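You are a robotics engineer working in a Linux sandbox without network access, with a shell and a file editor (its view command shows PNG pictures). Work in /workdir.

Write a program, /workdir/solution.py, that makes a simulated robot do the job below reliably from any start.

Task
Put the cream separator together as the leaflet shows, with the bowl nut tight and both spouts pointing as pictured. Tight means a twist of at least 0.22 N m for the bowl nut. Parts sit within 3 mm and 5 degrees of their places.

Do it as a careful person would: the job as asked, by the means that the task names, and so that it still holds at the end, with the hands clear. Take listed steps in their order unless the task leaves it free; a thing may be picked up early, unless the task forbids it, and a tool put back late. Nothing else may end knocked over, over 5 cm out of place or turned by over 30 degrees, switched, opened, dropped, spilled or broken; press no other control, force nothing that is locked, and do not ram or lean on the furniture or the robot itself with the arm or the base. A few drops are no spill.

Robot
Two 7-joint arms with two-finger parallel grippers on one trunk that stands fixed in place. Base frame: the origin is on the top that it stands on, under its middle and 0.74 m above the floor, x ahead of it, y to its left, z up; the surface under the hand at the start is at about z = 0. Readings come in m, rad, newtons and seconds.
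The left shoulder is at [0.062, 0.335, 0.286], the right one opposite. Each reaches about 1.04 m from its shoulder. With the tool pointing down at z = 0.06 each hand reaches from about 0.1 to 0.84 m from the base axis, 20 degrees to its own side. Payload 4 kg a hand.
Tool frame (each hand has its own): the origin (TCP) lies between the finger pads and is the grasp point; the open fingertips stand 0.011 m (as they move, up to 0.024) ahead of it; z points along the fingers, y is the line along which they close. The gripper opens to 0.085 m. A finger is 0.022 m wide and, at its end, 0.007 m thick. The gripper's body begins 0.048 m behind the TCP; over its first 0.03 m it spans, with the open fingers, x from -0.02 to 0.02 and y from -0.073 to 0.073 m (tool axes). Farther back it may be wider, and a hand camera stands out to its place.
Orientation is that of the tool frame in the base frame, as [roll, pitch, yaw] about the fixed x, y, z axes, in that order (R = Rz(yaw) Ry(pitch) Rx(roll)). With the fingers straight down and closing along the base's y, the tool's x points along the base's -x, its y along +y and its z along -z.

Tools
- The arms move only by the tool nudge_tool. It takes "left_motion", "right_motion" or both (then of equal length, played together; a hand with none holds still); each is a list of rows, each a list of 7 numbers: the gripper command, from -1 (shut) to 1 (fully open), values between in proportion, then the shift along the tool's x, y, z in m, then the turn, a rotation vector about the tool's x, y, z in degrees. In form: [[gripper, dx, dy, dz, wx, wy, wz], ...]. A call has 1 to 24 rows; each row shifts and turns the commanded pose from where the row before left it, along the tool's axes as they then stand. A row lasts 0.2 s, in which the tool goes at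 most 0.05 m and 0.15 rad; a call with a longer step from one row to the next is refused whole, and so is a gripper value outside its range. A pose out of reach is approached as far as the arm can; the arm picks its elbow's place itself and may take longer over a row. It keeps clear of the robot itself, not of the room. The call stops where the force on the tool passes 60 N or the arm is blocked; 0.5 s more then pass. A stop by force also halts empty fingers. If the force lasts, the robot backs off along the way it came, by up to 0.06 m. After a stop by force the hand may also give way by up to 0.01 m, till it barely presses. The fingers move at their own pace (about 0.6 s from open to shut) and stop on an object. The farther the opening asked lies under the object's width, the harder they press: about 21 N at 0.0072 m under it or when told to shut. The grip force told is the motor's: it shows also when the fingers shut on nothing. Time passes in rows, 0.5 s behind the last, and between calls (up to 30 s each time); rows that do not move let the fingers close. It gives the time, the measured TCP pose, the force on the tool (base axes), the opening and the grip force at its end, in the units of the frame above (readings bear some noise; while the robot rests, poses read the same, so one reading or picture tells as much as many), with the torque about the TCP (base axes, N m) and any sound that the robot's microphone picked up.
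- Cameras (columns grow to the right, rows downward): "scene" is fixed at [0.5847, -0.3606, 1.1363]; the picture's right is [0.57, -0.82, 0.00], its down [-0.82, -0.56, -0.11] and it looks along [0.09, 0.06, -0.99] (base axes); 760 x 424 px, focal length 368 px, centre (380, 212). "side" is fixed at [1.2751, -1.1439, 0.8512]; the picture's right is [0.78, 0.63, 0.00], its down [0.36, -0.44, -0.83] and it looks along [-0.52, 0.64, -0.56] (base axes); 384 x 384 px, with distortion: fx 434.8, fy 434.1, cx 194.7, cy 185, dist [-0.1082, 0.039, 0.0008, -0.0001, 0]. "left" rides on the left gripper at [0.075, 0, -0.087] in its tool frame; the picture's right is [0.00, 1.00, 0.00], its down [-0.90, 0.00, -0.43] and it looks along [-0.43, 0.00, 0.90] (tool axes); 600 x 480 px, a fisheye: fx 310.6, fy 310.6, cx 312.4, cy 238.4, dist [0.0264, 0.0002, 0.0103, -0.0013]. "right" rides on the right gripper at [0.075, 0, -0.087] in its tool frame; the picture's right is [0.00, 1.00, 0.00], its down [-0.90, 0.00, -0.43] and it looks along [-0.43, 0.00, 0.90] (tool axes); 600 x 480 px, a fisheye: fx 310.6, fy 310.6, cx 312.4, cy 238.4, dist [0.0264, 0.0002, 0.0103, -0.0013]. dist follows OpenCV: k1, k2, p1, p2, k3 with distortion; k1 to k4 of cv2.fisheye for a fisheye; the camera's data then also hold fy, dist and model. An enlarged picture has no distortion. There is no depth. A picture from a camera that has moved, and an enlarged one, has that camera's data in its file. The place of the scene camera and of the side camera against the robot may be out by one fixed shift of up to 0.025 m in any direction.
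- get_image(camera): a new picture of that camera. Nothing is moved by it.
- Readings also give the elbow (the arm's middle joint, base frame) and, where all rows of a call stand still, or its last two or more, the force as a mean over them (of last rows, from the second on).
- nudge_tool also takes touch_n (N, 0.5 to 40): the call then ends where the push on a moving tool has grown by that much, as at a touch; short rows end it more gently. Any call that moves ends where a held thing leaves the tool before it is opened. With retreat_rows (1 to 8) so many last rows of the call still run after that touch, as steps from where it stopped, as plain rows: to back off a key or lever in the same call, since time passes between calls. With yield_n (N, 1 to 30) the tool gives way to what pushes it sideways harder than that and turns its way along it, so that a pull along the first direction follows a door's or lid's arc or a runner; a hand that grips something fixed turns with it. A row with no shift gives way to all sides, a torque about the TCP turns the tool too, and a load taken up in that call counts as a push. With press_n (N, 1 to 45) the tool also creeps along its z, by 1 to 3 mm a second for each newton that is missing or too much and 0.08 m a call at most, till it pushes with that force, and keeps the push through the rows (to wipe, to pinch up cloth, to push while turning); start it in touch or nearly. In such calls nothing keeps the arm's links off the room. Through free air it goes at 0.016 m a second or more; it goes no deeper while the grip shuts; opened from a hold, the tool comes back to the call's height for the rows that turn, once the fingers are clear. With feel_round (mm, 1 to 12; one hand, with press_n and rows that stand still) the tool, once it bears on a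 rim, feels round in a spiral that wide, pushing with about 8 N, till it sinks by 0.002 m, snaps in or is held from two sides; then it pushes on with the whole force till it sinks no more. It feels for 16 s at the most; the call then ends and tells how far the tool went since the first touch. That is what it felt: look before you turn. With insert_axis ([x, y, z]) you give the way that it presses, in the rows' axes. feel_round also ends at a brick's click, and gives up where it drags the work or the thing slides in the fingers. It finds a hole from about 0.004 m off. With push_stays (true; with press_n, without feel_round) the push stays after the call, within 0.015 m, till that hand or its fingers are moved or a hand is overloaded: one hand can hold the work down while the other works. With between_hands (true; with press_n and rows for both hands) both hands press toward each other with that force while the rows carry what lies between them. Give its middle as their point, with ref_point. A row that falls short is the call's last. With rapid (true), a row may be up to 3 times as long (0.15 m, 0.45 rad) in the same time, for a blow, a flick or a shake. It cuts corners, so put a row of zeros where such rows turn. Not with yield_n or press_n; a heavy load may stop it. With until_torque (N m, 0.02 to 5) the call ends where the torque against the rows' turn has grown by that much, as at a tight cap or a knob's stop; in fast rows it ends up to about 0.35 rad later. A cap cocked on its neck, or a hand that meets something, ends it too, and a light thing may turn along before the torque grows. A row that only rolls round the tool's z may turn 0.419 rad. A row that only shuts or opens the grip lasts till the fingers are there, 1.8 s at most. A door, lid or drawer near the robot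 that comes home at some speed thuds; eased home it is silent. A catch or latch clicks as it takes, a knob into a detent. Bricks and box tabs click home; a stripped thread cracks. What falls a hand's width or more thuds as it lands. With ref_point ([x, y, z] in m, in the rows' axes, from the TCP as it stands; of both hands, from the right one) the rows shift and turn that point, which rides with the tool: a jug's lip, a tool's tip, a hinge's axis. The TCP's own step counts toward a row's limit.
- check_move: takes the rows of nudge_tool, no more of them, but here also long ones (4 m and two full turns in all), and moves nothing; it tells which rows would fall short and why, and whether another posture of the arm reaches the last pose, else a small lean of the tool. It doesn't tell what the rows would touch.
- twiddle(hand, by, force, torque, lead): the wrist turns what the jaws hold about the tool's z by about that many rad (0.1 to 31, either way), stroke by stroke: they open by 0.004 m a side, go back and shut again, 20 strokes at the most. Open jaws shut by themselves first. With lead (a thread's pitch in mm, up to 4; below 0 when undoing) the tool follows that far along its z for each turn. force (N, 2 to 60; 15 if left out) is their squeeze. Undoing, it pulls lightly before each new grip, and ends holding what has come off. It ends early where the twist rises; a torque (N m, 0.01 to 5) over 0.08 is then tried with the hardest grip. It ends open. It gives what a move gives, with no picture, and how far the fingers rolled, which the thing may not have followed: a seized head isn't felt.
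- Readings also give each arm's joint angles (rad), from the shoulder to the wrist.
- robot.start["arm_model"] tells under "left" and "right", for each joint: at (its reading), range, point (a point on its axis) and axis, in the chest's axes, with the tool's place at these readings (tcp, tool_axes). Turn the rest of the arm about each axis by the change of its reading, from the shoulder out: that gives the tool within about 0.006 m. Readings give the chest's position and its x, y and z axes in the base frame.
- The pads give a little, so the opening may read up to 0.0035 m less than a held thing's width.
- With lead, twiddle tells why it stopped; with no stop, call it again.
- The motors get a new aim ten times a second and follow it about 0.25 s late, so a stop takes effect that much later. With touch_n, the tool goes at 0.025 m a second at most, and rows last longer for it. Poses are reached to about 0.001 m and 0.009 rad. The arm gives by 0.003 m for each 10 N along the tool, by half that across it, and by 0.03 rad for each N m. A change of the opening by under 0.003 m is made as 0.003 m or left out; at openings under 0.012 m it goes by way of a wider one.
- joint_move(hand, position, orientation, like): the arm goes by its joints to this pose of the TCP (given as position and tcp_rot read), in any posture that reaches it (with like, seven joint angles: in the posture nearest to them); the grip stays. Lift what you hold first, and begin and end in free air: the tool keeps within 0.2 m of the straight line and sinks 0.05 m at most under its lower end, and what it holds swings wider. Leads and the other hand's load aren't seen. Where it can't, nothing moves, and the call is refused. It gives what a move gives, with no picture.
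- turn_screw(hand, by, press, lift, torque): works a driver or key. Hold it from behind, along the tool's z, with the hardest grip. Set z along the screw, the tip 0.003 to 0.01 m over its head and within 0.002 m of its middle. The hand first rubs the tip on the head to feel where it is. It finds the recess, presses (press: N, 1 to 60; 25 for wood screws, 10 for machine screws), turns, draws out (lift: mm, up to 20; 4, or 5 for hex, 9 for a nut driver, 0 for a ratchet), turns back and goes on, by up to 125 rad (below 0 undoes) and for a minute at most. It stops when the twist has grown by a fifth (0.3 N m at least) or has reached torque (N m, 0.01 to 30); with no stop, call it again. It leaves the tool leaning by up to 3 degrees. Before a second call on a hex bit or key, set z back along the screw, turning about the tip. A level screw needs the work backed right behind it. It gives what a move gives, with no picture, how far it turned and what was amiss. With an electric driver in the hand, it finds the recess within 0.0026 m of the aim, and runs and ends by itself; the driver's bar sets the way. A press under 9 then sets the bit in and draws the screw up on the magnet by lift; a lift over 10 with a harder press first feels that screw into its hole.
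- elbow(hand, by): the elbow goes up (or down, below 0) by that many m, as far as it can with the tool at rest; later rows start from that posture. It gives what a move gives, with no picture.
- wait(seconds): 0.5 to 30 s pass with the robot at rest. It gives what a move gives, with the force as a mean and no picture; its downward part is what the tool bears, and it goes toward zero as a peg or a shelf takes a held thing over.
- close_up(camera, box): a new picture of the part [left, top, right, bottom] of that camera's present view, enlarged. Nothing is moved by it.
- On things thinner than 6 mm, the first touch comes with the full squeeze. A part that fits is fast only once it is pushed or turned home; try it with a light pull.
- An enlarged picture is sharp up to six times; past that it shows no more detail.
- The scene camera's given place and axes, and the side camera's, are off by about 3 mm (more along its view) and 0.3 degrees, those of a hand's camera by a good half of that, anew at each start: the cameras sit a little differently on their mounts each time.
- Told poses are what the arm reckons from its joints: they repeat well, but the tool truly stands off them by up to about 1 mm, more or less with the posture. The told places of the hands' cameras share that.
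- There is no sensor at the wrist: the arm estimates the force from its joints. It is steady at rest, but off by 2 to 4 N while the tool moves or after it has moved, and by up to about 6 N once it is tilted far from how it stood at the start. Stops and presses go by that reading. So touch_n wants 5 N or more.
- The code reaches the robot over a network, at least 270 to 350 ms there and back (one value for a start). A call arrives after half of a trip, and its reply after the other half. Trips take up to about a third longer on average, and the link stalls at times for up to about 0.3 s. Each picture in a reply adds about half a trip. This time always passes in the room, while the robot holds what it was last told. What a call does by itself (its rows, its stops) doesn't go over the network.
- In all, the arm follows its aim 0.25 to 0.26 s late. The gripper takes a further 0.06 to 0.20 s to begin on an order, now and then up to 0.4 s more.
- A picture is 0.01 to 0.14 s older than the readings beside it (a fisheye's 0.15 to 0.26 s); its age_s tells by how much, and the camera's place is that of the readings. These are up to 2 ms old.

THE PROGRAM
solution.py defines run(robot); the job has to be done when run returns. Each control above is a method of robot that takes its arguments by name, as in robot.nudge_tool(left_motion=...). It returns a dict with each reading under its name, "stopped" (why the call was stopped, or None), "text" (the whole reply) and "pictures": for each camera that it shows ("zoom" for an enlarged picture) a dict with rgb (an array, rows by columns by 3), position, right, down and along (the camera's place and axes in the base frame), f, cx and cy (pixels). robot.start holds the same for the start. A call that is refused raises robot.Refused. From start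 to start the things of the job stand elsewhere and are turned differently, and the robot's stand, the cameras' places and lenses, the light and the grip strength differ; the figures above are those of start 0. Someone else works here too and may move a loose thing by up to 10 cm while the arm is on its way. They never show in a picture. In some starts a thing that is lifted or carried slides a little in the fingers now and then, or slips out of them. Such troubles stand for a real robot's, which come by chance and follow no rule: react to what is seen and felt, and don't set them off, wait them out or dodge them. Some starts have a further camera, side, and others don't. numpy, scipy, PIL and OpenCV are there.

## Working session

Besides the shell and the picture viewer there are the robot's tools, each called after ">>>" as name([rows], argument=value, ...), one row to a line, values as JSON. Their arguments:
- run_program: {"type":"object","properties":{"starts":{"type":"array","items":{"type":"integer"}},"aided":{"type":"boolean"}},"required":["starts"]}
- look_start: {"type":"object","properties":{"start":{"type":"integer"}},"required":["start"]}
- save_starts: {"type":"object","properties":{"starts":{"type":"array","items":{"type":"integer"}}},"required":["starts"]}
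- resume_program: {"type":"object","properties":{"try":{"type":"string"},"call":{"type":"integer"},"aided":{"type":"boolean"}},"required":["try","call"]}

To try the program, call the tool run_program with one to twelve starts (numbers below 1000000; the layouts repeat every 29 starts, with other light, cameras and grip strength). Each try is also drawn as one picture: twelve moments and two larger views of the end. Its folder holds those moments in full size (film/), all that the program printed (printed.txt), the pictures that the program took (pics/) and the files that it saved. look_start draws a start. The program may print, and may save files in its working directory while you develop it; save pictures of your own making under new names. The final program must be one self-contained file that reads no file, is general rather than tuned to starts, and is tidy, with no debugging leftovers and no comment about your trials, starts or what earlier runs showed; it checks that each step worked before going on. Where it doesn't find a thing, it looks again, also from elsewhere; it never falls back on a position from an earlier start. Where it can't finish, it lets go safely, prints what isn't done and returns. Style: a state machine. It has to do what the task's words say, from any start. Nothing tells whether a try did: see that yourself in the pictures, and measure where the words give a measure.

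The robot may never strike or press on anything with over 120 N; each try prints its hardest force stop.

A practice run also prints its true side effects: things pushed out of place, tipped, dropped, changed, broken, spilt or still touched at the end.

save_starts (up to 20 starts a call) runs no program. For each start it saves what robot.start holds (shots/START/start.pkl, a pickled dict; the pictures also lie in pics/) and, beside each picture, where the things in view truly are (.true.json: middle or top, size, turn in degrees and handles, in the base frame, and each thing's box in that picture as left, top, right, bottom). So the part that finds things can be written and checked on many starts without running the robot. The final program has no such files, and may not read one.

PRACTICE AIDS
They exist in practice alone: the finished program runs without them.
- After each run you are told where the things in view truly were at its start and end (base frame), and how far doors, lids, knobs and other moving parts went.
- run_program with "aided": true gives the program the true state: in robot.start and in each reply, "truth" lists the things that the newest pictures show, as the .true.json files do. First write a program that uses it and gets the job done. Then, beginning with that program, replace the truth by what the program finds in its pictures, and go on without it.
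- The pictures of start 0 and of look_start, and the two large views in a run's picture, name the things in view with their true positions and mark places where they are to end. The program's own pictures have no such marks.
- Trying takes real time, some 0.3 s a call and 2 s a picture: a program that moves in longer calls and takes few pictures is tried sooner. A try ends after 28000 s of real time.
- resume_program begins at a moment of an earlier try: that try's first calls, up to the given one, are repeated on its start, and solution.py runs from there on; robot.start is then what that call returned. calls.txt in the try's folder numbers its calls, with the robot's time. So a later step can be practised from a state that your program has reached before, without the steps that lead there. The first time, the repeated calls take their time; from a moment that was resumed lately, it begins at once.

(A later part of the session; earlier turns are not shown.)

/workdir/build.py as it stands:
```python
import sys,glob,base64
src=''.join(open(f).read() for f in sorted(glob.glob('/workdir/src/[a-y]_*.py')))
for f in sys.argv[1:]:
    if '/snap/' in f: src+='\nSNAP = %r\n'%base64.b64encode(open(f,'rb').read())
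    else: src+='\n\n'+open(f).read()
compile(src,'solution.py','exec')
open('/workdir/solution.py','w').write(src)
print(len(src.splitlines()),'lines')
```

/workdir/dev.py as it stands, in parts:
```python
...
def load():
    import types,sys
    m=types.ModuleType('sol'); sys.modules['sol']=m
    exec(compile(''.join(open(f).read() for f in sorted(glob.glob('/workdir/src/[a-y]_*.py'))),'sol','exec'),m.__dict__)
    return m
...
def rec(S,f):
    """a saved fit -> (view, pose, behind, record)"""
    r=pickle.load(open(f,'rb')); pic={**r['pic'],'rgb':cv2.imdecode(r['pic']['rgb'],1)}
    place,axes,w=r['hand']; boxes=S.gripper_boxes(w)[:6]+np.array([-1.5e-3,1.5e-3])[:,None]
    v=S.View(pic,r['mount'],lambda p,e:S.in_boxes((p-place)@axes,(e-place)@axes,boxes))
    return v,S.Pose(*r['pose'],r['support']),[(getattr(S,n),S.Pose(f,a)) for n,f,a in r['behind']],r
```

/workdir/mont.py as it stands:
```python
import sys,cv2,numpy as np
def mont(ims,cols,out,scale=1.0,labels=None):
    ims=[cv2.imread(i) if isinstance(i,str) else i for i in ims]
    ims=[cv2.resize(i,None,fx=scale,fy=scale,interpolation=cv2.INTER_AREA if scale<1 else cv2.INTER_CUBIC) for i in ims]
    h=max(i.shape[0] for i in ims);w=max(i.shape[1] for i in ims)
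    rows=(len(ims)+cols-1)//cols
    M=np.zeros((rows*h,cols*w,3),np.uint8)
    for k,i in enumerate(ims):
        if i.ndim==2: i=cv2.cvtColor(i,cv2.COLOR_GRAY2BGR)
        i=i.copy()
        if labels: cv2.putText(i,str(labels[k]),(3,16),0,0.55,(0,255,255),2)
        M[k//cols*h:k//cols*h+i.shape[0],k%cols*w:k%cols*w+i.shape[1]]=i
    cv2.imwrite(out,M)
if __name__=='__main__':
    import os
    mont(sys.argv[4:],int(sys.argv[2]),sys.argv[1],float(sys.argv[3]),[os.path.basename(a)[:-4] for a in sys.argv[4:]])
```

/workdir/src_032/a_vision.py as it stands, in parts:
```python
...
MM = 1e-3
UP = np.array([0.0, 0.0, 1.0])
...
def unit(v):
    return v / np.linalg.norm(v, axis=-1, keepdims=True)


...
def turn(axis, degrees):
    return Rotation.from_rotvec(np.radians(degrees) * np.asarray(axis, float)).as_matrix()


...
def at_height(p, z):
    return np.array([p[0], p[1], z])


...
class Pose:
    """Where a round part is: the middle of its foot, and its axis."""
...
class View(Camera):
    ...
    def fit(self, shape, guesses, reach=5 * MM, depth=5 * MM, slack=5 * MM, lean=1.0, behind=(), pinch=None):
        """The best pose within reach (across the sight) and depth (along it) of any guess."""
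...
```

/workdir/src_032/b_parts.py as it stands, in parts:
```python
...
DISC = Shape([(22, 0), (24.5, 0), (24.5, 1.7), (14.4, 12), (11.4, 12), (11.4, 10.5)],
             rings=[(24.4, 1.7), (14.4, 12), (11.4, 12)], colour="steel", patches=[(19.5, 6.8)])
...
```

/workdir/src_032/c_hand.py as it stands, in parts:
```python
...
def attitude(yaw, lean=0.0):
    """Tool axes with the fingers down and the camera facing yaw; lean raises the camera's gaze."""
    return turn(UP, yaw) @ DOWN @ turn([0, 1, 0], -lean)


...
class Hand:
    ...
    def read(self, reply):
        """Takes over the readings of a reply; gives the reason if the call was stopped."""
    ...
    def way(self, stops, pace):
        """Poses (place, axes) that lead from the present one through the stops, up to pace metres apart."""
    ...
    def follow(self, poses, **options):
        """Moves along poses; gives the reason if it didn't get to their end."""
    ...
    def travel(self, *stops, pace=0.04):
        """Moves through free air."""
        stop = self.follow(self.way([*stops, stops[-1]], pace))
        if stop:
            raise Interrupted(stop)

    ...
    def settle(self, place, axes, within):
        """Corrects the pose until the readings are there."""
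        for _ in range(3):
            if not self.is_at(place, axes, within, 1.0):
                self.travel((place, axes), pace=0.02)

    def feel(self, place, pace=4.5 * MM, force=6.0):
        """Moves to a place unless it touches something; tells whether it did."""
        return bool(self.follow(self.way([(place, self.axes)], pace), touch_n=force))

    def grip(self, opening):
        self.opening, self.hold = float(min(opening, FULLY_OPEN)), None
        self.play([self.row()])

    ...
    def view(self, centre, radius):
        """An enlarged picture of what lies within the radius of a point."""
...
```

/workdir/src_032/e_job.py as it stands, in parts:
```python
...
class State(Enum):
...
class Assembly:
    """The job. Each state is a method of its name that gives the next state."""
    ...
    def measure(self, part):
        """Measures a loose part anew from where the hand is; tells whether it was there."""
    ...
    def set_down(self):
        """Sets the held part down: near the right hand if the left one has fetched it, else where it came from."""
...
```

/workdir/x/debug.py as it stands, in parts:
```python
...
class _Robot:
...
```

View /workdir/v/m.png

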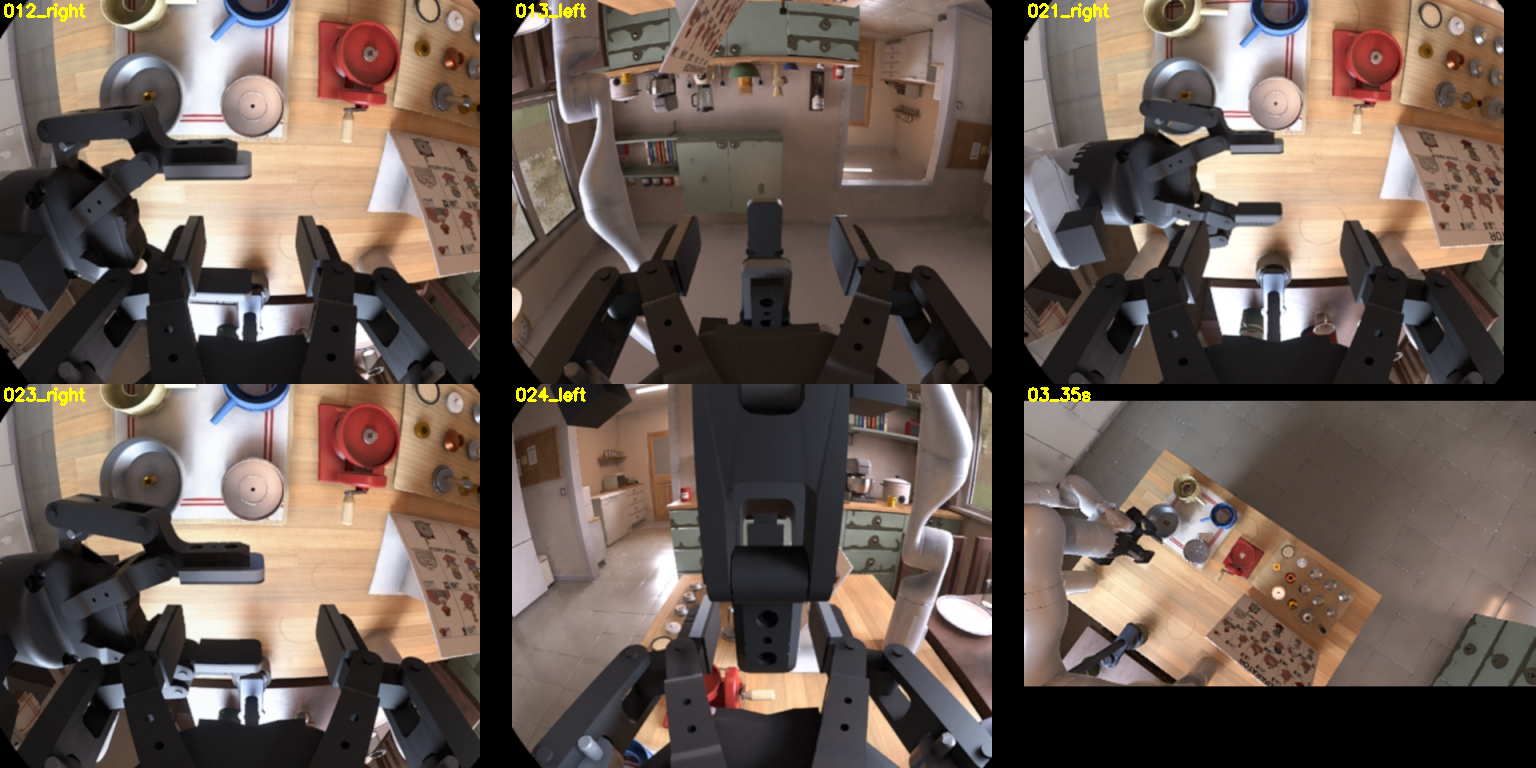

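```bash
cd /workdir && cat tune.py | head -40; sed -n '/dropped DISC/,+28p' runs/032_start2/log.txt | head -44 | cut -c1-170; cat > t29.py <<'E'
from dev import *
from mont import mont
S=load()
ims=[]
for f in ['runs/032_start2/ov/146_measure_5.pkl','runs/032_start2/ov/149_approach_5.pkl','runs/032_start4/ov/188_measure_7.pkl']:
    v,p,b,r=rec(S,f); ims.append(v.rgb[...,::-1]); print(p.foot*1e3,v.eye*1e3)
mont(ims,3,'v/m.png',0.9)
E
python3 t29.py
```

```text
from dev import *
def tune(S,shape,groups,its=8,freez=False,verbose=True,windows=(6,5,4,3,3,2.5,2.5,2.5)):
    """groups: list of ([views], pose, behind). tunes ring r,z and group xy"""
    import copy
    rings=shape.rings.copy(); r0=rings.copy(); n=len(rings); feet=[g[1].foot.copy() for g in groups]
    for win in windows:
        A=[];b=[];cnt=np.zeros((n,2))
        for gi,(views,pose,behind) in enumerate(groups):
            for v in views:
                for k in range(n):
                    sh=copy.copy(shape); sh.rings=rings[k:k+1]; sh.walls=np.zeros((0,3))
                    P=S.Pose(feet[gi],pose.axis); pts,tg=v.edges_of(sh,P,behind)
                    if len(pts)<3: continue
                    uv,nr=v.normals(pts,tg); off=v.nearest_edges(uv,nr,win); ok=np.isfinite(off)
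                    cnt[k]+=[(np.abs(off)<1.2).sum(),len(off)]
                    pts,uv,nr,off=pts[ok],uv[ok],nr[ok],off[ok]
                    if not len(pts): continue
                    rad=S.unit(pts-P.along(rings[k,1]))
                    d=lambda m:((v.pixels(pts+1e-5*m)-uv)*nr).sum(1)/1e-5*1e-3
                    J=np.zeros((len(pts),2*n+3*len(groups)))
                    J[:,2*k]=d(rad);J[:,2*k+1]=d(pose.axis)
                    for j in range(3): J[:,2*n+3*gi+j]=d(np.eye(3)[j])
                    A.append(J);b.append(off)
        A=np.vstack(A);b=np.concatenate(b);x=np.zeros(A.shape[1])
        st=np.r_[np.full(2*n,1.0),np.tile([.01,.01,1 if freez else 1e5],len(groups))]
        for _ in range(5):
            w=1/(1+((b-A@x)/(.25*win))**2)
            x=np.linalg.solve(A.T@(A*w[:,None])+np.diag(st),A.T@(w*b))
        rings+=x[:2*n].reshape(n,2)*1e-3
        for gi in range(len(groups)): feet[gi]+=x[2*n+3*gi:2*n+3*gi+3]*1e-3
    if verbose: print('rings=['+', '.join('(%.1f, %.1f)'%tuple(r*1e3) for r in rings)+']',(cnt[:,0]/np.maximum(cnt[:,1],1)).round(2),cnt[:,1].astype(int))
    return rings,feet
def rz(S,groups,rmax,zmax,step=.25,zmin=0):
    rs=np.arange(1,rmax,step)*1e-3; zs=np.arange(zmin,zmax,step)*1e-3; t=np.linspace(0,2*np.pi,90,endpoint=False)
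    M=np.zeros((len(zs),len(rs)));c=0
    for views,pose,_ in groups:
        for v in views:
            F=S.swing(S.UP,pose.axis)
            for i,z in enumerate(zs):
                loc=np.stack([rs[:,None]*np.cos(t),rs[:,None]*np.sin(t),np.full((len(rs),len(t)),z)],-1)
[140] experiment: dropped DISC right [ 571.2 -398.3  112.7]
[140] carry(5) INTERRUPTED dropped on purpose [ 570.6 -397.9  131.7] w 54.7 [ 0.   0.7  0.3  1.5 -0.2  1.  -0.2]
[142] recover(5) -> SEARCH t=356
[144]   fit fallen_sightings DISC d [-16.6 -21.6  -7.5] at [ 554.6 -469.9   12.5] tilt 0.0 0.91
[144]   fit fallen_sightings DISC d [16.5 -5.6  5.1] at [ 587.8 -403.9   25.1] tilt 2.8 0.73
[144]   fit fallen_sightings DISC d [-33.4  -5.6   5.2] at [ 587.8 -403.9   25.2] tilt 3.1 0.73
[144] search(5) -> CHOOSE t=358 TANK 455,158,7 DISC 678,-633,22 DISC 675,-555,22 DISC 593,-636,22 HOOD 506,-561,9 COPPER 586,-401,22 PLUG 508,-638,9 FLOAT 670,-398,9 NUT 
[144] choose(5) -> LOCATE t=358
[146]   fit measure DISC d [ 0.1 -0.3 -0.6] at [ 554.5 -470.4   10. ] tilt 0.2 0.90
[146]   fit measure DISC d [-0. -0. -0.] at [ 554.4 -470.4   10. ] tilt 0.1 0.90
[146] locate(5) -> APPROACH t=365 right 195 0 195.00
[149]   fit approach DISC d [-0.4  0.  -0.6] at [ 554.  -470.4    9.4] tilt 0.2 0.85
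[149] approach(5) -> PICK t=369
[151]   STOP nudge_tool stopped in row 4 (right hand): the held thing left the tool; the commanded pose is now the measured one
[151] pick(5) INTERRUPTED the part left the fingers [ 555.5 -470.6   53. ] w 0.0 [-0.2  0.8  0.1  1.6 -0.1  0.8  0.6]
[153] recover(5) -> SEARCH t=376
[155]   fit fallen_sightings DISC d [-0.8  2.1 -9.8] at [ 553.2 -468.9   10.2] tilt 1.9 0.93
[155]   fit fallen_sightings DISC d [-16.2  15.9  11.1] at [ 587.7 -405.1   31.1] tilt 8.0 0.67
[155]   fit fallen_sightings DISC d [-15.1 -34.9  17.6] at [ 588.8 -405.8   37.6] tilt 8.6 0.78
[155] search(5) -> CHOOSE t=379 TANK 455,158,7 DISC 678,-633,22 DISC 675,-555,22 DISC 593,-636,22 HOOD 506,-561,9 COPPER 586,-401,22 PLUG 508,-638,9 FLOAT 670,-398,9 NUT 
[155] choose(5) -> LOCATE t=379
[157]   fit measure DISC d [-0.4 -0.5 -0.3] at [ 552.7 -469.4    9.9] tilt 0.3 0.91
[157]   fit measure DISC d [-0.  -0.  -0.1] at [ 552.7 -469.4    9.9] tilt 0.1 0.91
[157] locate(5) -> APPROACH t=386 right 195 0 195.00
[159] approach(5) -> PICK t=391
[161]   STOP nudge_tool stopped in row 5 (right hand): the held thing left the tool; the commanded pose is now the measured one
[161] pick(5) INTERRUPTED the part left the fingers [ 551.3 -468.9   57.1] w 0.0 [-0.2  0.8  0.1  1.6 -0.1  0.8  0.6]
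[163] recover(5) -> SEARCH t=397
[165]   fit fallen_sightings DISC d [  1.8   3.  -10.5] at [ 551.6 -466.4    9.5] tilt 0.7 0.95
[243] experiment: dropped DISC right [ 592.8 -615.   112.7]
[243] carry(7) INTERRUPTED dropped on purpose [ 592.9 -615.   131.4] w 54.7 [-0.4  0.8  0.1  1.1 -0.1  1.2  0.6]
[245] recover(7) -> SEARCH t=583
[247]   fit fallen_sightings DISC d [  9.1  10.  -14.4] at [ 652.  -605.     5.6] tilt 17.4 0.74
[247]   fit fallen_sightings DISC d [-11.3  28.4   3.3] at [ 681.6 -636.6   23.3] tilt 0.7 0.92
[247]   fit fallen_sightings DISC d [-11.3 -21.5   3.5] at [ 681.5 -636.6   23.5] tilt 0.9 0.91
[247] search(7) -> CHOOSE t=586 DISC 680,-635,22 COPPER 587,-403,22 HOOD 508,-564,9 PLUG 510,-641,9 NUT 584,-326,10 FLOAT 671,-402,9 CHAMBER 445,-25,0 SKIM 643,-18,9 TANK
[247] choose(7) -> LOCATE t=586
[249]   fit measure DISC d [ 1.2  1.6 -6.1] at [ 653.1 -603.3   -0.5] tilt 15.4 0.38
[249]   fit measure DISC d [-5.6 -6.9  1.4] at [ 646.4 -611.8    6.9] tilt 48.9 0.47
[249] locate(7) -> LOCATE t=594
[249] locate(7) -> GIVE_UP t=594
[249] give_up(7) -> FINISH t=594
[250] finish(7) -> END t=601
[ 554.47 -470.42    9.99] [ 628.73 -449.05  170.81]
[ 554.   -470.41    9.36] [ 628.72 -448.86  116.12]
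[ 571.02 -456.59    1.15] [ 570.41 -531.63  175.45]
```

View /workdir/v/m.png

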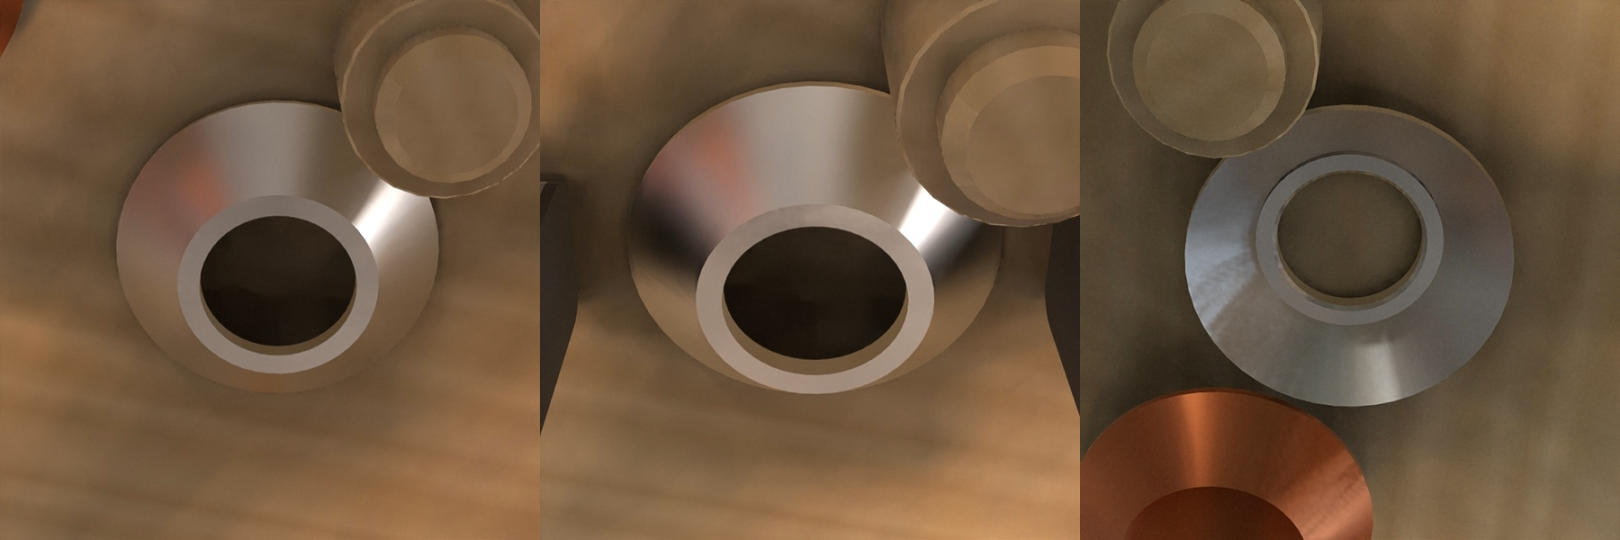

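```bash
cd /workdir && for f in runs/03[12]_start*/log.txt runs/02[789]_start*/log.txt; do awk -v f=$f '/fit measure DISC/{m=$0} /touch/{t=$0} /approach\([3-8]\)/{a=t} /locate/{t=""} /pick\([3-8]\)/{split(m,x,"at \\["); split(x[2],y,"\\]"); n=split(y[1],z," "); if (z[3]<20 || $0 !~ /CARRY/) print substr(f,6,11), y[1], y[2], "|", substr(a,8,50), "|", substr($0,1,60)}' $f; done | cut -c1-200; sed -n '/^\[165\]/,/^\[20[0-9]\]/p' runs/032_start2/log.txt | cut -c1-150 | head -40
```

```text
032_start0/  613.2 -458.1   10.2  tilt 0.0 0.93 |  | [225] pick(8) -> CARRY t=521 w 48.8 [  3  52  29  79 -27  56
032_start2/  554.4 -470.4   10.   tilt 0.1 0.90 |  | [151] pick(5) INTERRUPTED the part left the fingers [ 555.5 
032_start2/  552.7 -469.4    9.9  tilt 0.1 0.91 |  | [161] pick(5) INTERRUPTED the part left the fingers [ 551.3 
032_start2/  551.9 -466.2   10.   tilt 0.1 0.93 |  | [181] pick(5) INTERRUPTED the part left the fingers [ 552.4 
032_start2/  550.3 -465.3   10.   tilt 0.1 0.96 |  | [193] pick(5) -> LOCATE t=484 w 60.0 [-16  42   0  92   0  4
032_start2/  548.8 -458.2   10.   tilt 0.1 0.91 |  | [205] pick(5) -> CARRY t=506 w 48.8 [  1  45  26  94 -25  47
032_start5/  619.4 -486.8   10.3  tilt 0.2 0.85 |  touch [ 618.5 -486.4   28.6] [1.3 0.1 1.7] | [253] pick(8) -> CARRY t=612 w 48.6 [-13  51   5  75  -5  54
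032_start6/  587.1 -495.2   22.8  tilt 0.1 0.93 |  | [102] pick(3) INTERRUPTED dropped on purpose [ 588.2 -496.  
032_start6/  669.3 -576.    22.6  tilt 0.1 0.87 |  | [167] pick(6) INTERRUPTED dropped on purpose [ 669.5 -576.  
[165]   fit fallen_sightings DISC d [  1.8   3.  -10.5] at [ 551.6 -466.4    9.5] tilt 0.7 0.95
[165]   fit fallen_sightings DISC d [ -4.1 -41.4  -8.5] at [ 545.7 -460.8   11.5] tilt 35.9 0.51
[165]   fit fallen_sightings DISC d [-12.2  14.5   7.8] at [ 587.6 -404.9   27.8] tilt 9.0 0.63
[165]   fit fallen_sightings DISC d [-12.1 -34.9   5.9] at [ 587.8 -404.3   25.9] tilt 8.3 0.61
[165]   fit fallen_sightings DISC d [28.3 11.6 -2.5] at [ 678.1 -557.8   17.5] tilt 6.6 0.84
[174] search(5) -> CHOOSE t=436 DISC 595,-638,22 DISC 677,-558,22 DISC 680,-635,22 DISC 551,-466,10 COPPER 587,-403,22 HOOD 508,-564,9 PLUG 510,-641,9
[174] choose(5) -> LOCATE t=436
[176]   fit measure DISC d [ 0.7 -0.1 -0.3] at [ 551.9 -466.2   10. ] tilt 0.2 0.93
[176]   fit measure DISC d [-0. -0. -0.] at [ 551.9 -466.2   10. ] tilt 0.1 0.93
[176] locate(5) -> APPROACH t=452 right 195 0 195.00
[179]   fit approach DISC d [-0.5  0.1 -0.6] at [ 551.3 -466.1    9.4] tilt 0.1 0.88
[179] approach(5) -> PICK t=457
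[181]   STOP nudge_tool stopped in row 5 (right hand): the held thing left the tool; the commanded pose is now the measured one
[181] pick(5) INTERRUPTED the part left the fingers [ 552.4 -466.4   57.5] w 0.0 [-0.3  0.8  0.   1.6 -0.   0.8  0.6]
[183] recover(5) -> SEARCH t=464
[185]   fit fallen_sightings DISC d [  0.5   2.  -10.8] at [ 550.6 -465.     9.2] tilt 0.7 0.91
[185]   fit fallen_sightings DISC d [-12.1  12.2   9.7] at [ 588.  -404.8   29.7] tilt 7.4 0.72
[185]   fit fallen_sightings DISC d [-11.2 -38.4  16.9] at [ 588.9 -405.3   36.9] tilt 7.2 0.80
[185] search(5) -> CHOOSE t=466 DISC 595,-638,22 DISC 677,-558,22 DISC 680,-635,22 COPPER 587,-403,22 HOOD 508,-564,9 PLUG 510,-641,9 NUT 584,-326,10 
[185] choose(5) -> LOCATE t=466
[187]   fit measure DISC d [-0.3 -0.3  0.6] at [ 550.3 -465.3   10.1] tilt 0.2 0.95
[187]   fit measure DISC d [-0.1 -0.   0. ] at [ 550.3 -465.3   10. ] tilt 0.1 0.96
[187] locate(5) -> APPROACH t=473 right 195 0 195.00
[190]   fit approach DISC d [-0.3  0.1 -0.6] at [ 550.  -465.3    9.4] tilt 0.2 0.92
[190] approach(5) -> PICK t=477
[193] pick(5) -> LOCATE t=484 w 60.0 [-16  42   0  92   0  45  31]
[195]   fit measure DISC d [-1.3  7.3  0.2] at [ 549.  -458.    10.2] tilt 0.1 0.93
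[195]   fit measure DISC d [-0.1 -0.   0.1] at [ 548.9 -458.    10.1] tilt 0.0 0.92
[195] locate(5) -> APPROACH t=486 right 225 0 225.00
[197]   touch [ 548.3 -457.6   52.8] [-3.3  1.3  0.5]
[197] approach(5) INTERRUPTED something is in the fingers' way [ 548.3 -457.6   52.8] w 62.8 [-0.3  0.8 -0.1  1.6  0.1  0.8  0.9]
[198] recover(5) -> CHOOSE t=492
[198] choose(5) -> LOCATE t=492
[200]   fit measure DISC d [-0.1 -0.2  0. ] at [ 548.8 -458.2   10. ] tilt 0.3 0.91
```

```bash
cd /workdir && cat > t29.py <<'E'
from dev import *
from mont import mont
from tune import tune
S=load(); MM=1e-3
vs=[rec(S,'runs/032_start2/ov/'+f)[0] for f in ('146_measure_5.pkl','149_approach_5.pkl','157_measure_5.pkl','176_measure_5.pkl','195_measure_5.pkl','200_measure_5.pkl')]
def back(v,uv,z):
    r=v.axes@np.r_[(np.array(uv)-v.centre)/v.focus,1]; return v.eye+r*(z-v.eye[2])/r[2]
for z in (20,25,30,35,40):
    print(z,[ (back(vs[0],np.array(p)/0.9,z*MM)*1e3)[:2] for p in ((342,100),(440,196),(376,105),(531,105),(453,182))], [(back(vs[1],(np.array(p)-[540,0])/0.9,z*MM)*1e3)[:2] for p in ((895,110),(1020,225),(937,140))])
mont([v.rgb[...,::-1] for v in vs[2:]]+['runs/032_start2/ov/'+f for f in ('190_approach_5.jpg','144_fallen_sightings_5.jpg')],3,'v/m.png',0.8)
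E
python3 t29.py
```

```text
20 [array([ 583.15, -471.68]), array([ 573.2 , -488.97]), array([ 583.66, -476.33]), array([ 589.08, -496.62]), array([ 575.68, -490.05])] [array([ 581.28, -472.22]), array([ 570.41, -491.05]), array([ 578.84, -477.94])]
25 [array([ 584.66, -470.93]), array([ 575.04, -487.65]), array([ 585.15, -475.42]), array([ 590.4 , -495.04]), array([ 577.44, -488.69])] [array([ 583.75, -471.  ]), array([ 573.44, -488.85]), array([ 581.43, -476.43])]
30 [array([ 586.17, -470.18]), array([ 576.88, -486.33]), array([ 586.65, -474.52]), array([ 591.71, -493.47]), array([ 579.2 , -487.33])] [array([ 586.21, -469.79]), array([ 576.48, -486.66]), array([ 584.03, -474.92])]
35 [array([ 587.68, -469.43]), array([ 578.72, -485.  ]), array([ 588.14, -473.61]), array([ 593.02, -491.89]), array([ 580.96, -485.97])] [array([ 588.68, -468.57]), array([ 579.51, -484.46]), array([ 586.62, -473.4 ])]
40 [array([ 589.19, -468.68]), array([ 580.56, -483.68]), array([ 589.64, -472.71]), array([ 594.34, -490.31]), array([ 582.72, -484.61])] [array([ 591.15, -467.36]), array([ 582.54, -482.27]), array([ 589.22, -471.89])]
```

View /workdir/v/m.png

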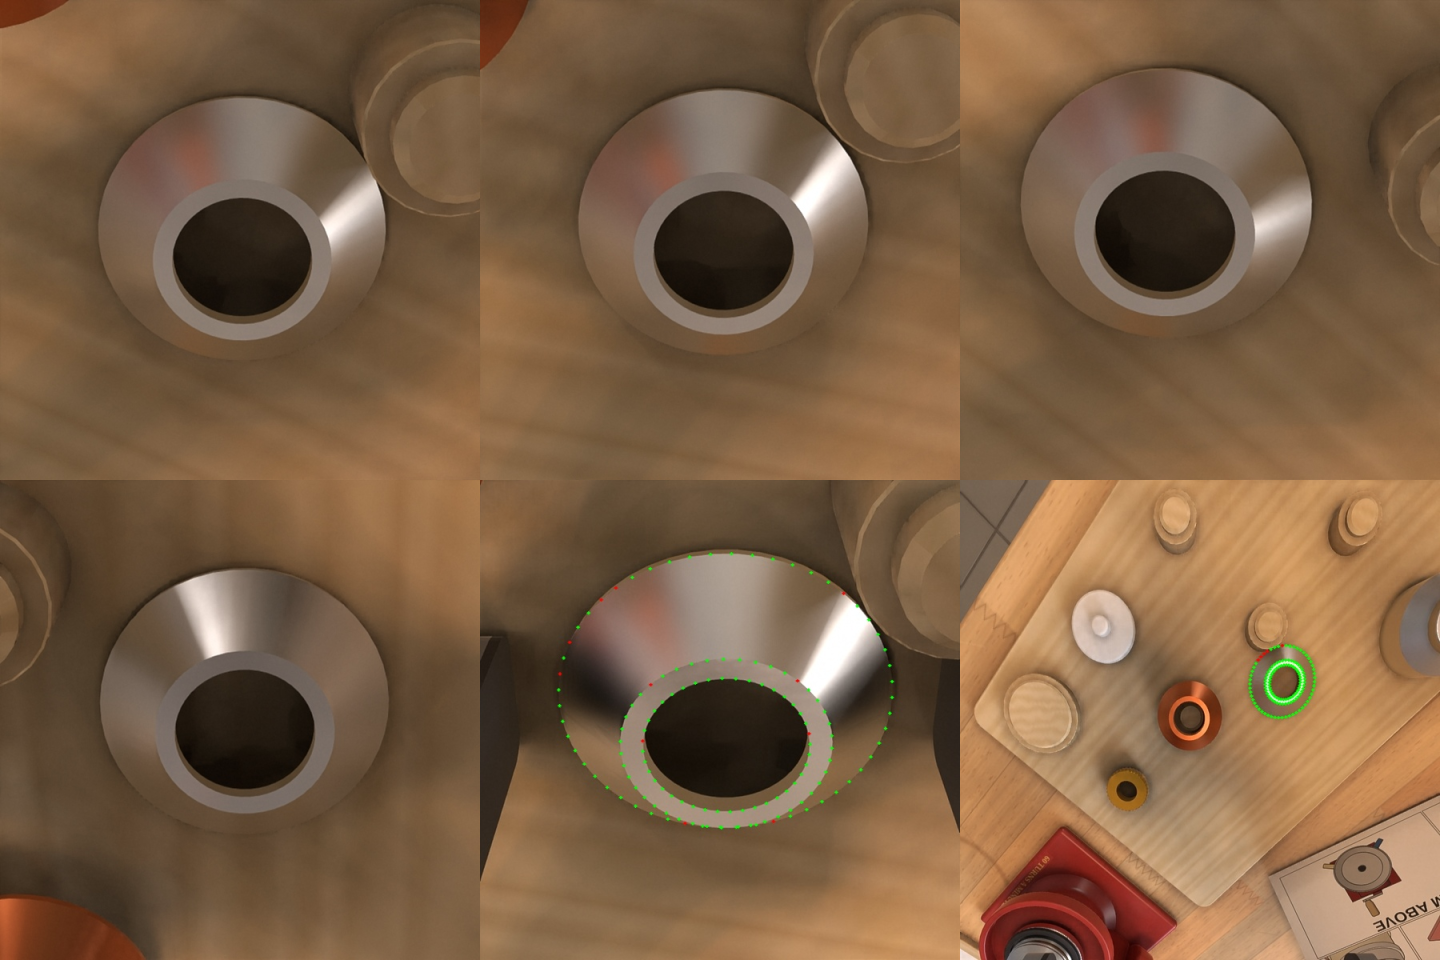

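```bash
cd /workdir && cat > x/e9.py <<'E'
def run(robot):
    job = Assembly(_Robot(robot)); _JOB[:] = [job]
    state = State.PREPARE
    while job.index < 1:
        if state is State.LOCATE: spot = job.part.pose.foot.copy()
        state = getattr(job, state.name.lower())()
    job.index = 3
    while state is not State.CARRY: state = getattr(job, state.name.lower())()
    h, part = job.hand, job.part
    spot = at_height(spot, 0.010)
    part.pose = Pose(spot); job.set_down()
    out = []
    for rep, yaw in enumerate((195, 150, 105, 240)):
        for tips, pre in ((-3, 63), (-1.5, 63), (-0.5, 63), (0.5, 63), (-5, 63), ('touch', 54)):
            axes = attitude(yaw); h.opening = 0.07
            h.travel((part.top + 0.045 * UP, axes))
            if not job.measure(part): print('lost'); return
            foot = part.pose.foot
            h.opening = pre * MM
            place = foot + (21 + (0 if tips == 'touch' else tips)) * MM * UP
            h.travel((place + 0.02 * UP, axes)); h.settle(place + 0.02 * UP, axes, 1 * MM)
            if tips == 'touch':
                t = h.feel(place - 8 * MM * UP, 2 * MM); z0 = h.place[2]
                h.travel((h.place + 1.5 * MM * UP, axes))
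            else:
                t = h.feel(place); z0 = h.place[2]
                if not t: h.settle(place, axes, 0.6 * MM)
            h.grip(0); w = h.width; z1 = h.place[2]; f = _LAST[0]['right_ft_force'][2]
            h.follow(h.way([(h.place + 0.02 * UP, axes)] * 2, 0.008)); w2 = h.width
            d = 'none'
            if w2 > 0.044:
                p = h.view(foot + 0.026 * UP, 0.035).fit(DISC, [Pose(foot + 0.02 * UP)], reach=0.005, depth=0.006, lean=5.)
                d = 'rim above tips %.1f tilt %.1f' % ((p.foot[2] - h.lowest) * 1e3, p.tilt)
                h.travel((at_height(spot, place[2] + 0.006), axes)); h.feel(at_height(spot, place[2] - 0.002), 2 * MM)
                part.pose = Pose(spot)
            print(yaw, tips, 'foot %.1f touch %d z %.1f %.1f fz %.1f w %.1f %.1f' % (foot[2] * 1e3, t, z0 * 1e3, z1 * 1e3, f, w * 1e3, w2 * 1e3), d)
            h.grip(0.07); h.travel((h.place + 0.04 * UP, axes))
E
python3 build.py x/debug.py x/e9.py
```

```text
1621 lines
```

>>> run_program(starts=[2])

```text
start 2: the program ran to its end; ended at 616 s after 325 calls; force stops 0; side effects: none; picture: runs/034_start2/film.png
truly, at the start (base frame, m): separator stand middle [0.5, -0.19, 0.048], turned 90.0 degrees; bowl bottom middle [0.502, -0.408, 0.054], turned 92.0 degrees; bowl gasket middle [0.669, -0.324, 0.024], turned 92.0 degrees; milk distributor middle [0.505, -0.486, 0.032], turned 92.0 degrees; cone disc middle [0.592, -0.56, 0.029], turned 92.0 degrees; cone disc middle [0.595, -0.638, 0.029], turned 92.0 degrees; cone disc middle [0.589, -0.483, 0.029], turned 92.0 degrees; cone disc middle [0.68, -0.635, 0.029], turned 92.0 degrees; cone disc middle [0.677, -0.557, 0.029], turned 92.0 degrees; cone disc middle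 [0.674, -0.479, 0.029], turned 92.0 degrees; copper top disc middle [0.587, -0.405, 0.035], turned 92.0 degrees; bowl hood middle [0.507, -0.564, 0.039], turned 92.0 degrees; skim milk spout middle [0.623, -0.004, 0.033], turned 141.0 degrees; cream spout middle [0.633, 0.162, 0.04], turned -92.0 degrees; float chamber middle [0.447, -0.03, 0.028], turned 93.0 degrees; milk float middle [0.672, -0.402, 0.022], turned 92.0 degrees
truly, at the end (base frame, m): separator stand middle [0.5, -0.19, 0.048], turned 90.0 degrees; bowl bottom middle [0.543, -0.19, 0.12], turned 92.0 degrees; bowl gasket middle [0.669, -0.323, 0.024], turned 92.0 degrees; milk distributor middle [0.505, -0.485, 0.032], turned 92.0 degrees; cone disc middle [0.592, -0.56, 0.029], turned 92.0 degrees; cone disc middle [0.595, -0.638, 0.029], turned 92.0 degrees; cone disc middle [0.508, -0.412, 0.016], turned 90.0 degrees; cone disc middle [0.68, -0.635, 0.029], turned 92.0 degrees; cone disc middle [0.677, -0.557, 0.029], turned 92.0 degrees; cone disc middle [0.675, -0.479, 0.029], turned 92.0 degrees; copper top disc middle [0.587, -0.404, 0.035], turned 92.0 degrees; bowl hood middle [0.507, -0.563, 0.039], turned 92.0 degrees; skim milk spout middle [0.623, -0.004, 0.033], turned 141.0 degrees; cream spout middle [0.633, 0.162, 0.04], turned -92.0 degrees; float chamber middle [0.447, -0.03, 0.028], turned 93.0 degrees; milk float middle [0.672, -0.401, 0.022], turned 92.0 degrees
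195 -3 foot 10.0 touch 0 z 28.1 31.7 fz 8.1 w 48.8 48.8 rim above tips -0.8 tilt 0.4
195 -1.5 foot 10.0 touch 0 z 29.7 31.5 fz 4.4 w 48.8 48.8 rim above tips -0.9 tilt 0.3
195 -0.5 foot 10.0 touch 0 z 30.3 31.4 fz 5.7 w 48.8 48.8 rim above tips -0.9 tilt 0.2
195 0.5 foot 10.0 touch 0 z 30.8 31.6 fz 0.8 w 48.8 48.8 rim above tips -1.0 tilt 0.5
195 -5 foot 10.0 touch 0 z 27.9 31.2 fz 19.9 w 48.8 48.8 rim above tips -0.7 tilt 0.4
195 touch foot 10.0 touch 1 z 30.1 31.4 fz 2.4 w 48.8 48.8 rim above tips -0.3 tilt 0.2
150 -3 foot 10.0 touch 0 z 28.2 31.4 fz 10.1 w 48.8 48.8 rim above tips -0.9 tilt 0.3
150 -1.5 foot 10.0 touch 0 z 29.4 31.5 fz 5.9 w 48.8 48.8 rim above tips -1.1 tilt 0.3
150 -0.5 foot 10.0 touch 0 z 30.2 31.2 fz 1.3 w 48.8 48.8 rim above tips -0.6 tilt 0.3
150 0.5 foot 10.0 touch 0 z 30.9 41.2 fz 19.5 w 34.0 0.0 none
150 -5 foot 10.0 touch 0 z 28.0 31.1 fz 25.5 w 48.8 48.8 rim above tips 5.5 tilt 6.1
150 touch foot 10.0 touch 1 z 30.3 31.6 fz 1.7 w 48.8 48.8 rim above tips -0.9 tilt 0.2
105 -3 foot 10.0 touch 0 z 28.1 33.2 fz 11.4 w 47.1 0.0 none
105 -1.5 foot 10.0 touch 0 z 29.8 31.2 fz 6.0 w 48.8 48.8 rim above tips -0.6 tilt 0.8
105 -0.5 foot 10.0 touch 0 z 30.2 31.6 fz 5.6 w 48.8 48.8 rim above tips -1.3 tilt 0.2
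105 0.5 foot 10.0 touch 0 z 31.7 36.5 fz 8.8 w 44.9 0.0 none
105 -5 foot 10.0 touch 0 z 27.9 31.2 fz 22.5 w 48.3 0.0 none
105 touch foot 10.0 touch 1 z 30.3 36.6 fz 9.5 w 44.9 0.0 none
240 -3 foot 10.0 touch 0 z 28.1 33.4 fz 10.8 w 47.1 0.0 none
240 -1.5 foot 10.0 touch 0 z 29.5 35.6 fz 11.2 w 45.5 0.0 none
240 -0.5 foot 10.0 touch 0 z 30.3 34.8 fz 10.3 w 46.0 0.0 none
240 0.5 foot 10.0 touch 0 z 31.1 36.0 fz 9.7 w 45.3 0.0 none
240 -5 foot 10.0 touch 0 z 27.8 31.1 fz 20.6 w 48.3 0.0 none
240 touch foot 10.0 touch 1 z 30.1 36.2 fz 8.4 w 45.3 0.0 none
```

```bash
cd /workdir && python3 - <<'E'
s=open('x/e9.py').read()
a=s.index("    for rep, yaw"); 
s=s[:a]+'''    for yaw in (240, 105, 195, 172):
        for tips, roll, lean in ((-3, 0, 0), (-3, 0.8, 0), (-3, -0.8, 0), (-2, 0, 15), (-2, 0, -15), (-8, 0, 0)):
            axes = attitude(yaw); h.opening = 0.07
            h.travel((part.top + 0.045 * UP, axes))
            if not job.measure(part): print('lost'); return
            foot = part.pose.foot
            h.opening = 0.063
            axes = attitude(yaw, lean) @ turn([1, 0, 0], roll)
            place = foot + tips * MM * UP - axes @ np.array([np.sign(lean) * 0.011, 0, 0.021]) + (0.006 * np.sign(lean) * unit(at_height(axes[:, 0], 0)))
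            h.travel((place + 0.02 * UP, axes)); h.settle(place + 0.02 * UP, axes, 1 * MM)
            t = h.feel(place); z0 = h.place[2]
            h.travel((place, axes))
            r0 = np.degrees(h.axes[2, 1])
            h.grip(0); w = h.width; z1 = h.place[2]; f = _LAST[0]['right_ft_force'][2]; r1 = np.degrees(h.axes[2, 1]); tq = np.array(_LAST[0]['right_wrist_torque']) @ h.axes[:, 0]
            h.follow(h.way([(h.place + 0.02 * UP, axes)] * 2, 0.008)); w2 = h.width
            d = 'none'
            if w2 > 0.044:
                p = h.view(foot + 0.026 * UP, 0.035).fit(DISC, [Pose(foot + 0.02 * UP)], reach=0.005, depth=0.006, lean=5.)
                d = 'foot %.1f tilt %.1f' % ((p.foot[2] - h.place[2] + z1) * 1e3, p.tilt)
                over = at_height(spot + place - foot, z1)
                h.travel((over + 0.006 * UP, axes)); h.feel(over - 0.002 * UP, 2 * MM)
                part.pose = Pose(spot)
            print(yaw, tips, roll, lean, 'z %.1f %.1f roll %.2f %.2f tq %.2f fz %.1f w %.1f %.1f' % (z0 * 1e3, z1 * 1e3, r0, r1, tq, f, w * 1e3, w2 * 1e3), d)
            h.grip(0.07); h.travel((h.place + 0.04 * UP, axes))
'''
open('x/e9.py','w').write(s)
E
python3 build.py x/debug.py x/e9.py
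```

```text
1620 lines
```

>>> run_program(starts=[2])

```text
start 2: the program ran to its end; ended at 582 s after 302 calls; force stops 0; side effects: none; picture: runs/035_start2/film.png
truly, at the start (base frame, m): separator stand middle [0.5, -0.19, 0.048], turned 90.0 degrees; bowl bottom middle [0.502, -0.408, 0.054], turned 92.0 degrees; bowl gasket middle [0.669, -0.324, 0.024], turned 92.0 degrees; milk distributor middle [0.505, -0.486, 0.032], turned 92.0 degrees; cone disc middle [0.592, -0.56, 0.029], turned 92.0 degrees; cone disc middle [0.595, -0.638, 0.029], turned 92.0 degrees; cone disc middle [0.589, -0.483, 0.029], turned 92.0 degrees; cone disc middle [0.68, -0.635, 0.029], turned 92.0 degrees; cone disc middle [0.677, -0.557, 0.029], turned 92.0 degrees; cone disc middle [0.674, -0.479, 0.029], turned 92.0 degrees; copper top disc middle [0.587, -0.405, 0.035], turned 92.0 degrees; bowl hood middle [0.507, -0.564, 0.039], turned 92.0 degrees; skim milk spout middle [0.623, -0.004, 0.033], turned 141.0 degrees; cream spout middle [0.633, 0.162, 0.04], turned -92.0 degrees; float chamber middle [0.447, -0.03, 0.028], turned 93.0 degrees; milk float middle [0.672, -0.402, 0.022], turned 92.0 degrees
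truly, at the end (base frame, m): separator stand middle [0.5, -0.19, 0.048], turned 90.0 degrees; bowl bottom middle [0.543, -0.19, 0.12], turned 92.0 degrees; bowl gasket middle [0.669, -0.324, 0.024], turned 92.0 degrees; milk distributor middle [0.505, -0.486, 0.032], turned 92.0 degrees; cone disc middle [0.593, -0.561, 0.029], turned 92.0 degrees; cone disc middle [0.595, -0.639, 0.029], turned 92.0 degrees; cone disc middle [0.498, -0.408, 0.016], turned 93.0 degrees; cone disc middle [0.68, -0.635, 0.029], turned 92.0 degrees; cone disc middle [0.677, -0.558, 0.029], turned 92.0 degrees; cone disc middle [0.675, -0.48, 0.029], turned 92.0 degrees; copper top disc middle [0.587, -0.405, 0.035], turned 92.0 degrees; bowl hood middle [0.508, -0.564, 0.039], turned 92.0 degrees; skim milk spout middle [0.623, -0.004, 0.033], turned 141.0 degrees; cream spout middle [0.633, 0.162, 0.04], turned -92.0 degrees; float chamber middle [0.447, -0.03, 0.028], turned 93.0 degrees; milk float middle [0.672, -0.402, 0.022], turned 92.0 degrees
240 -3 0 0 z 28.1 33.2 roll 0.21 0.03 tq 0.25 fz 12.0 w 47.1 0.0 none
240 -3 0.8 0 z 28.6 33.6 roll -0.49 -0.61 tq 0.34 fz 11.6 w 46.7 0.0 none
240 -3 -0.8 0 z 28.5 33.2 roll 0.84 0.32 tq 0.27 fz 14.9 w 47.6 0.0 none
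240 -2 0 15 z 30.8 39.8 roll -0.31 0.31 tq -0.09 fz 17.1 w 36.3 0.0 none
240 -2 0 -15 z 30.9 38.5 roll 0.09 0.36 tq -0.11 fz 15.7 w 39.1 0.0 none
240 -8 0 0 z 27.9 31.3 roll -0.03 0.09 tq -0.17 fz 16.5 w 48.8 0.0 none
105 -3 0 0 z 28.2 33.0 roll 0.09 -0.38 tq 0.38 fz 12.9 w 47.6 0.7 none
105 -3 0.8 0 z 28.8 33.9 roll -0.78 -1.92 tq 0.58 fz 14.9 w 46.5 0.0 none
105 -3 -0.8 0 z 28.5 33.3 roll 0.78 -0.02 tq 0.61 fz 12.8 w 47.1 0.0 none
105 -2 0 15 z 30.4 41.9 roll -0.09 -0.59 tq 0.33 fz 20.3 w 32.9 0.0 none
105 -2 0 -15 z 30.4 38.6 roll -0.09 -0.20 tq 0.29 fz 16.1 w 40.0 0.0 none
105 -8 0 0 z 28.1 31.3 roll -0.02 -0.09 tq 0.07 fz 16.1 w 48.8 48.8 foot 9.4 tilt 0.2
195 -3 0 0 z 28.3 31.5 roll 0.02 -0.02 tq 0.33 fz 7.7 w 48.3 48.3 foot 9.3 tilt 0.6
195 -3 0.8 0 z 28.4 31.4 roll -0.78 -0.21 tq -0.08 fz 9.4 w 48.3 48.3 foot 9.5 tilt 1.2
195 -3 -0.8 0 z 28.4 31.5 roll 0.72 0.49 tq 0.04 fz 9.5 w 48.3 48.3 foot 9.5 tilt 0.3
195 -2 0 15 z 31.1 38.6 roll 0.20 0.31 tq 0.07 fz 16.9 w 38.0 0.0 none
195 -2 0 -15 z 31.1 35.8 roll -0.20 0.48 tq -0.17 fz 13.0 w 46.0 27.1 none
195 -8 0 0 z 28.2 31.3 roll 0.32 0.03 tq 0.36 fz 18.0 w 48.8 48.8 foot 9.6 tilt 0.3
172 -3 0 0 z 28.0 31.5 roll -0.03 -0.03 tq 0.15 fz 6.6 w 48.8 48.8 foot 9.8 tilt 0.5
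172 -3 0.8 0 z 28.2 31.8 roll -0.49 -0.49 tq 0.30 fz 9.8 w 48.3 48.3 foot 9.6 tilt 0.8
172 -3 -0.8 0 z 28.6 31.3 roll 0.78 0.26 tq 0.29 fz 9.1 w 48.3 48.3 foot 9.5 tilt 0.8
172 -2 0 15 z 31.2 40.7 roll 0.31 0.09 tq 0.11 fz 16.5 w 34.7 0.0 none
172 -2 0 -15 z 31.1 35.5 roll 0.09 0.47 tq -0.08 fz 10.1 w 46.5 0.0 none
172 -8 0 0 z 27.9 31.1 roll 0.09 -0.02 tq -0.01 fz 16.6 w 48.8 48.8 foot 9.3 tilt 0.3
```

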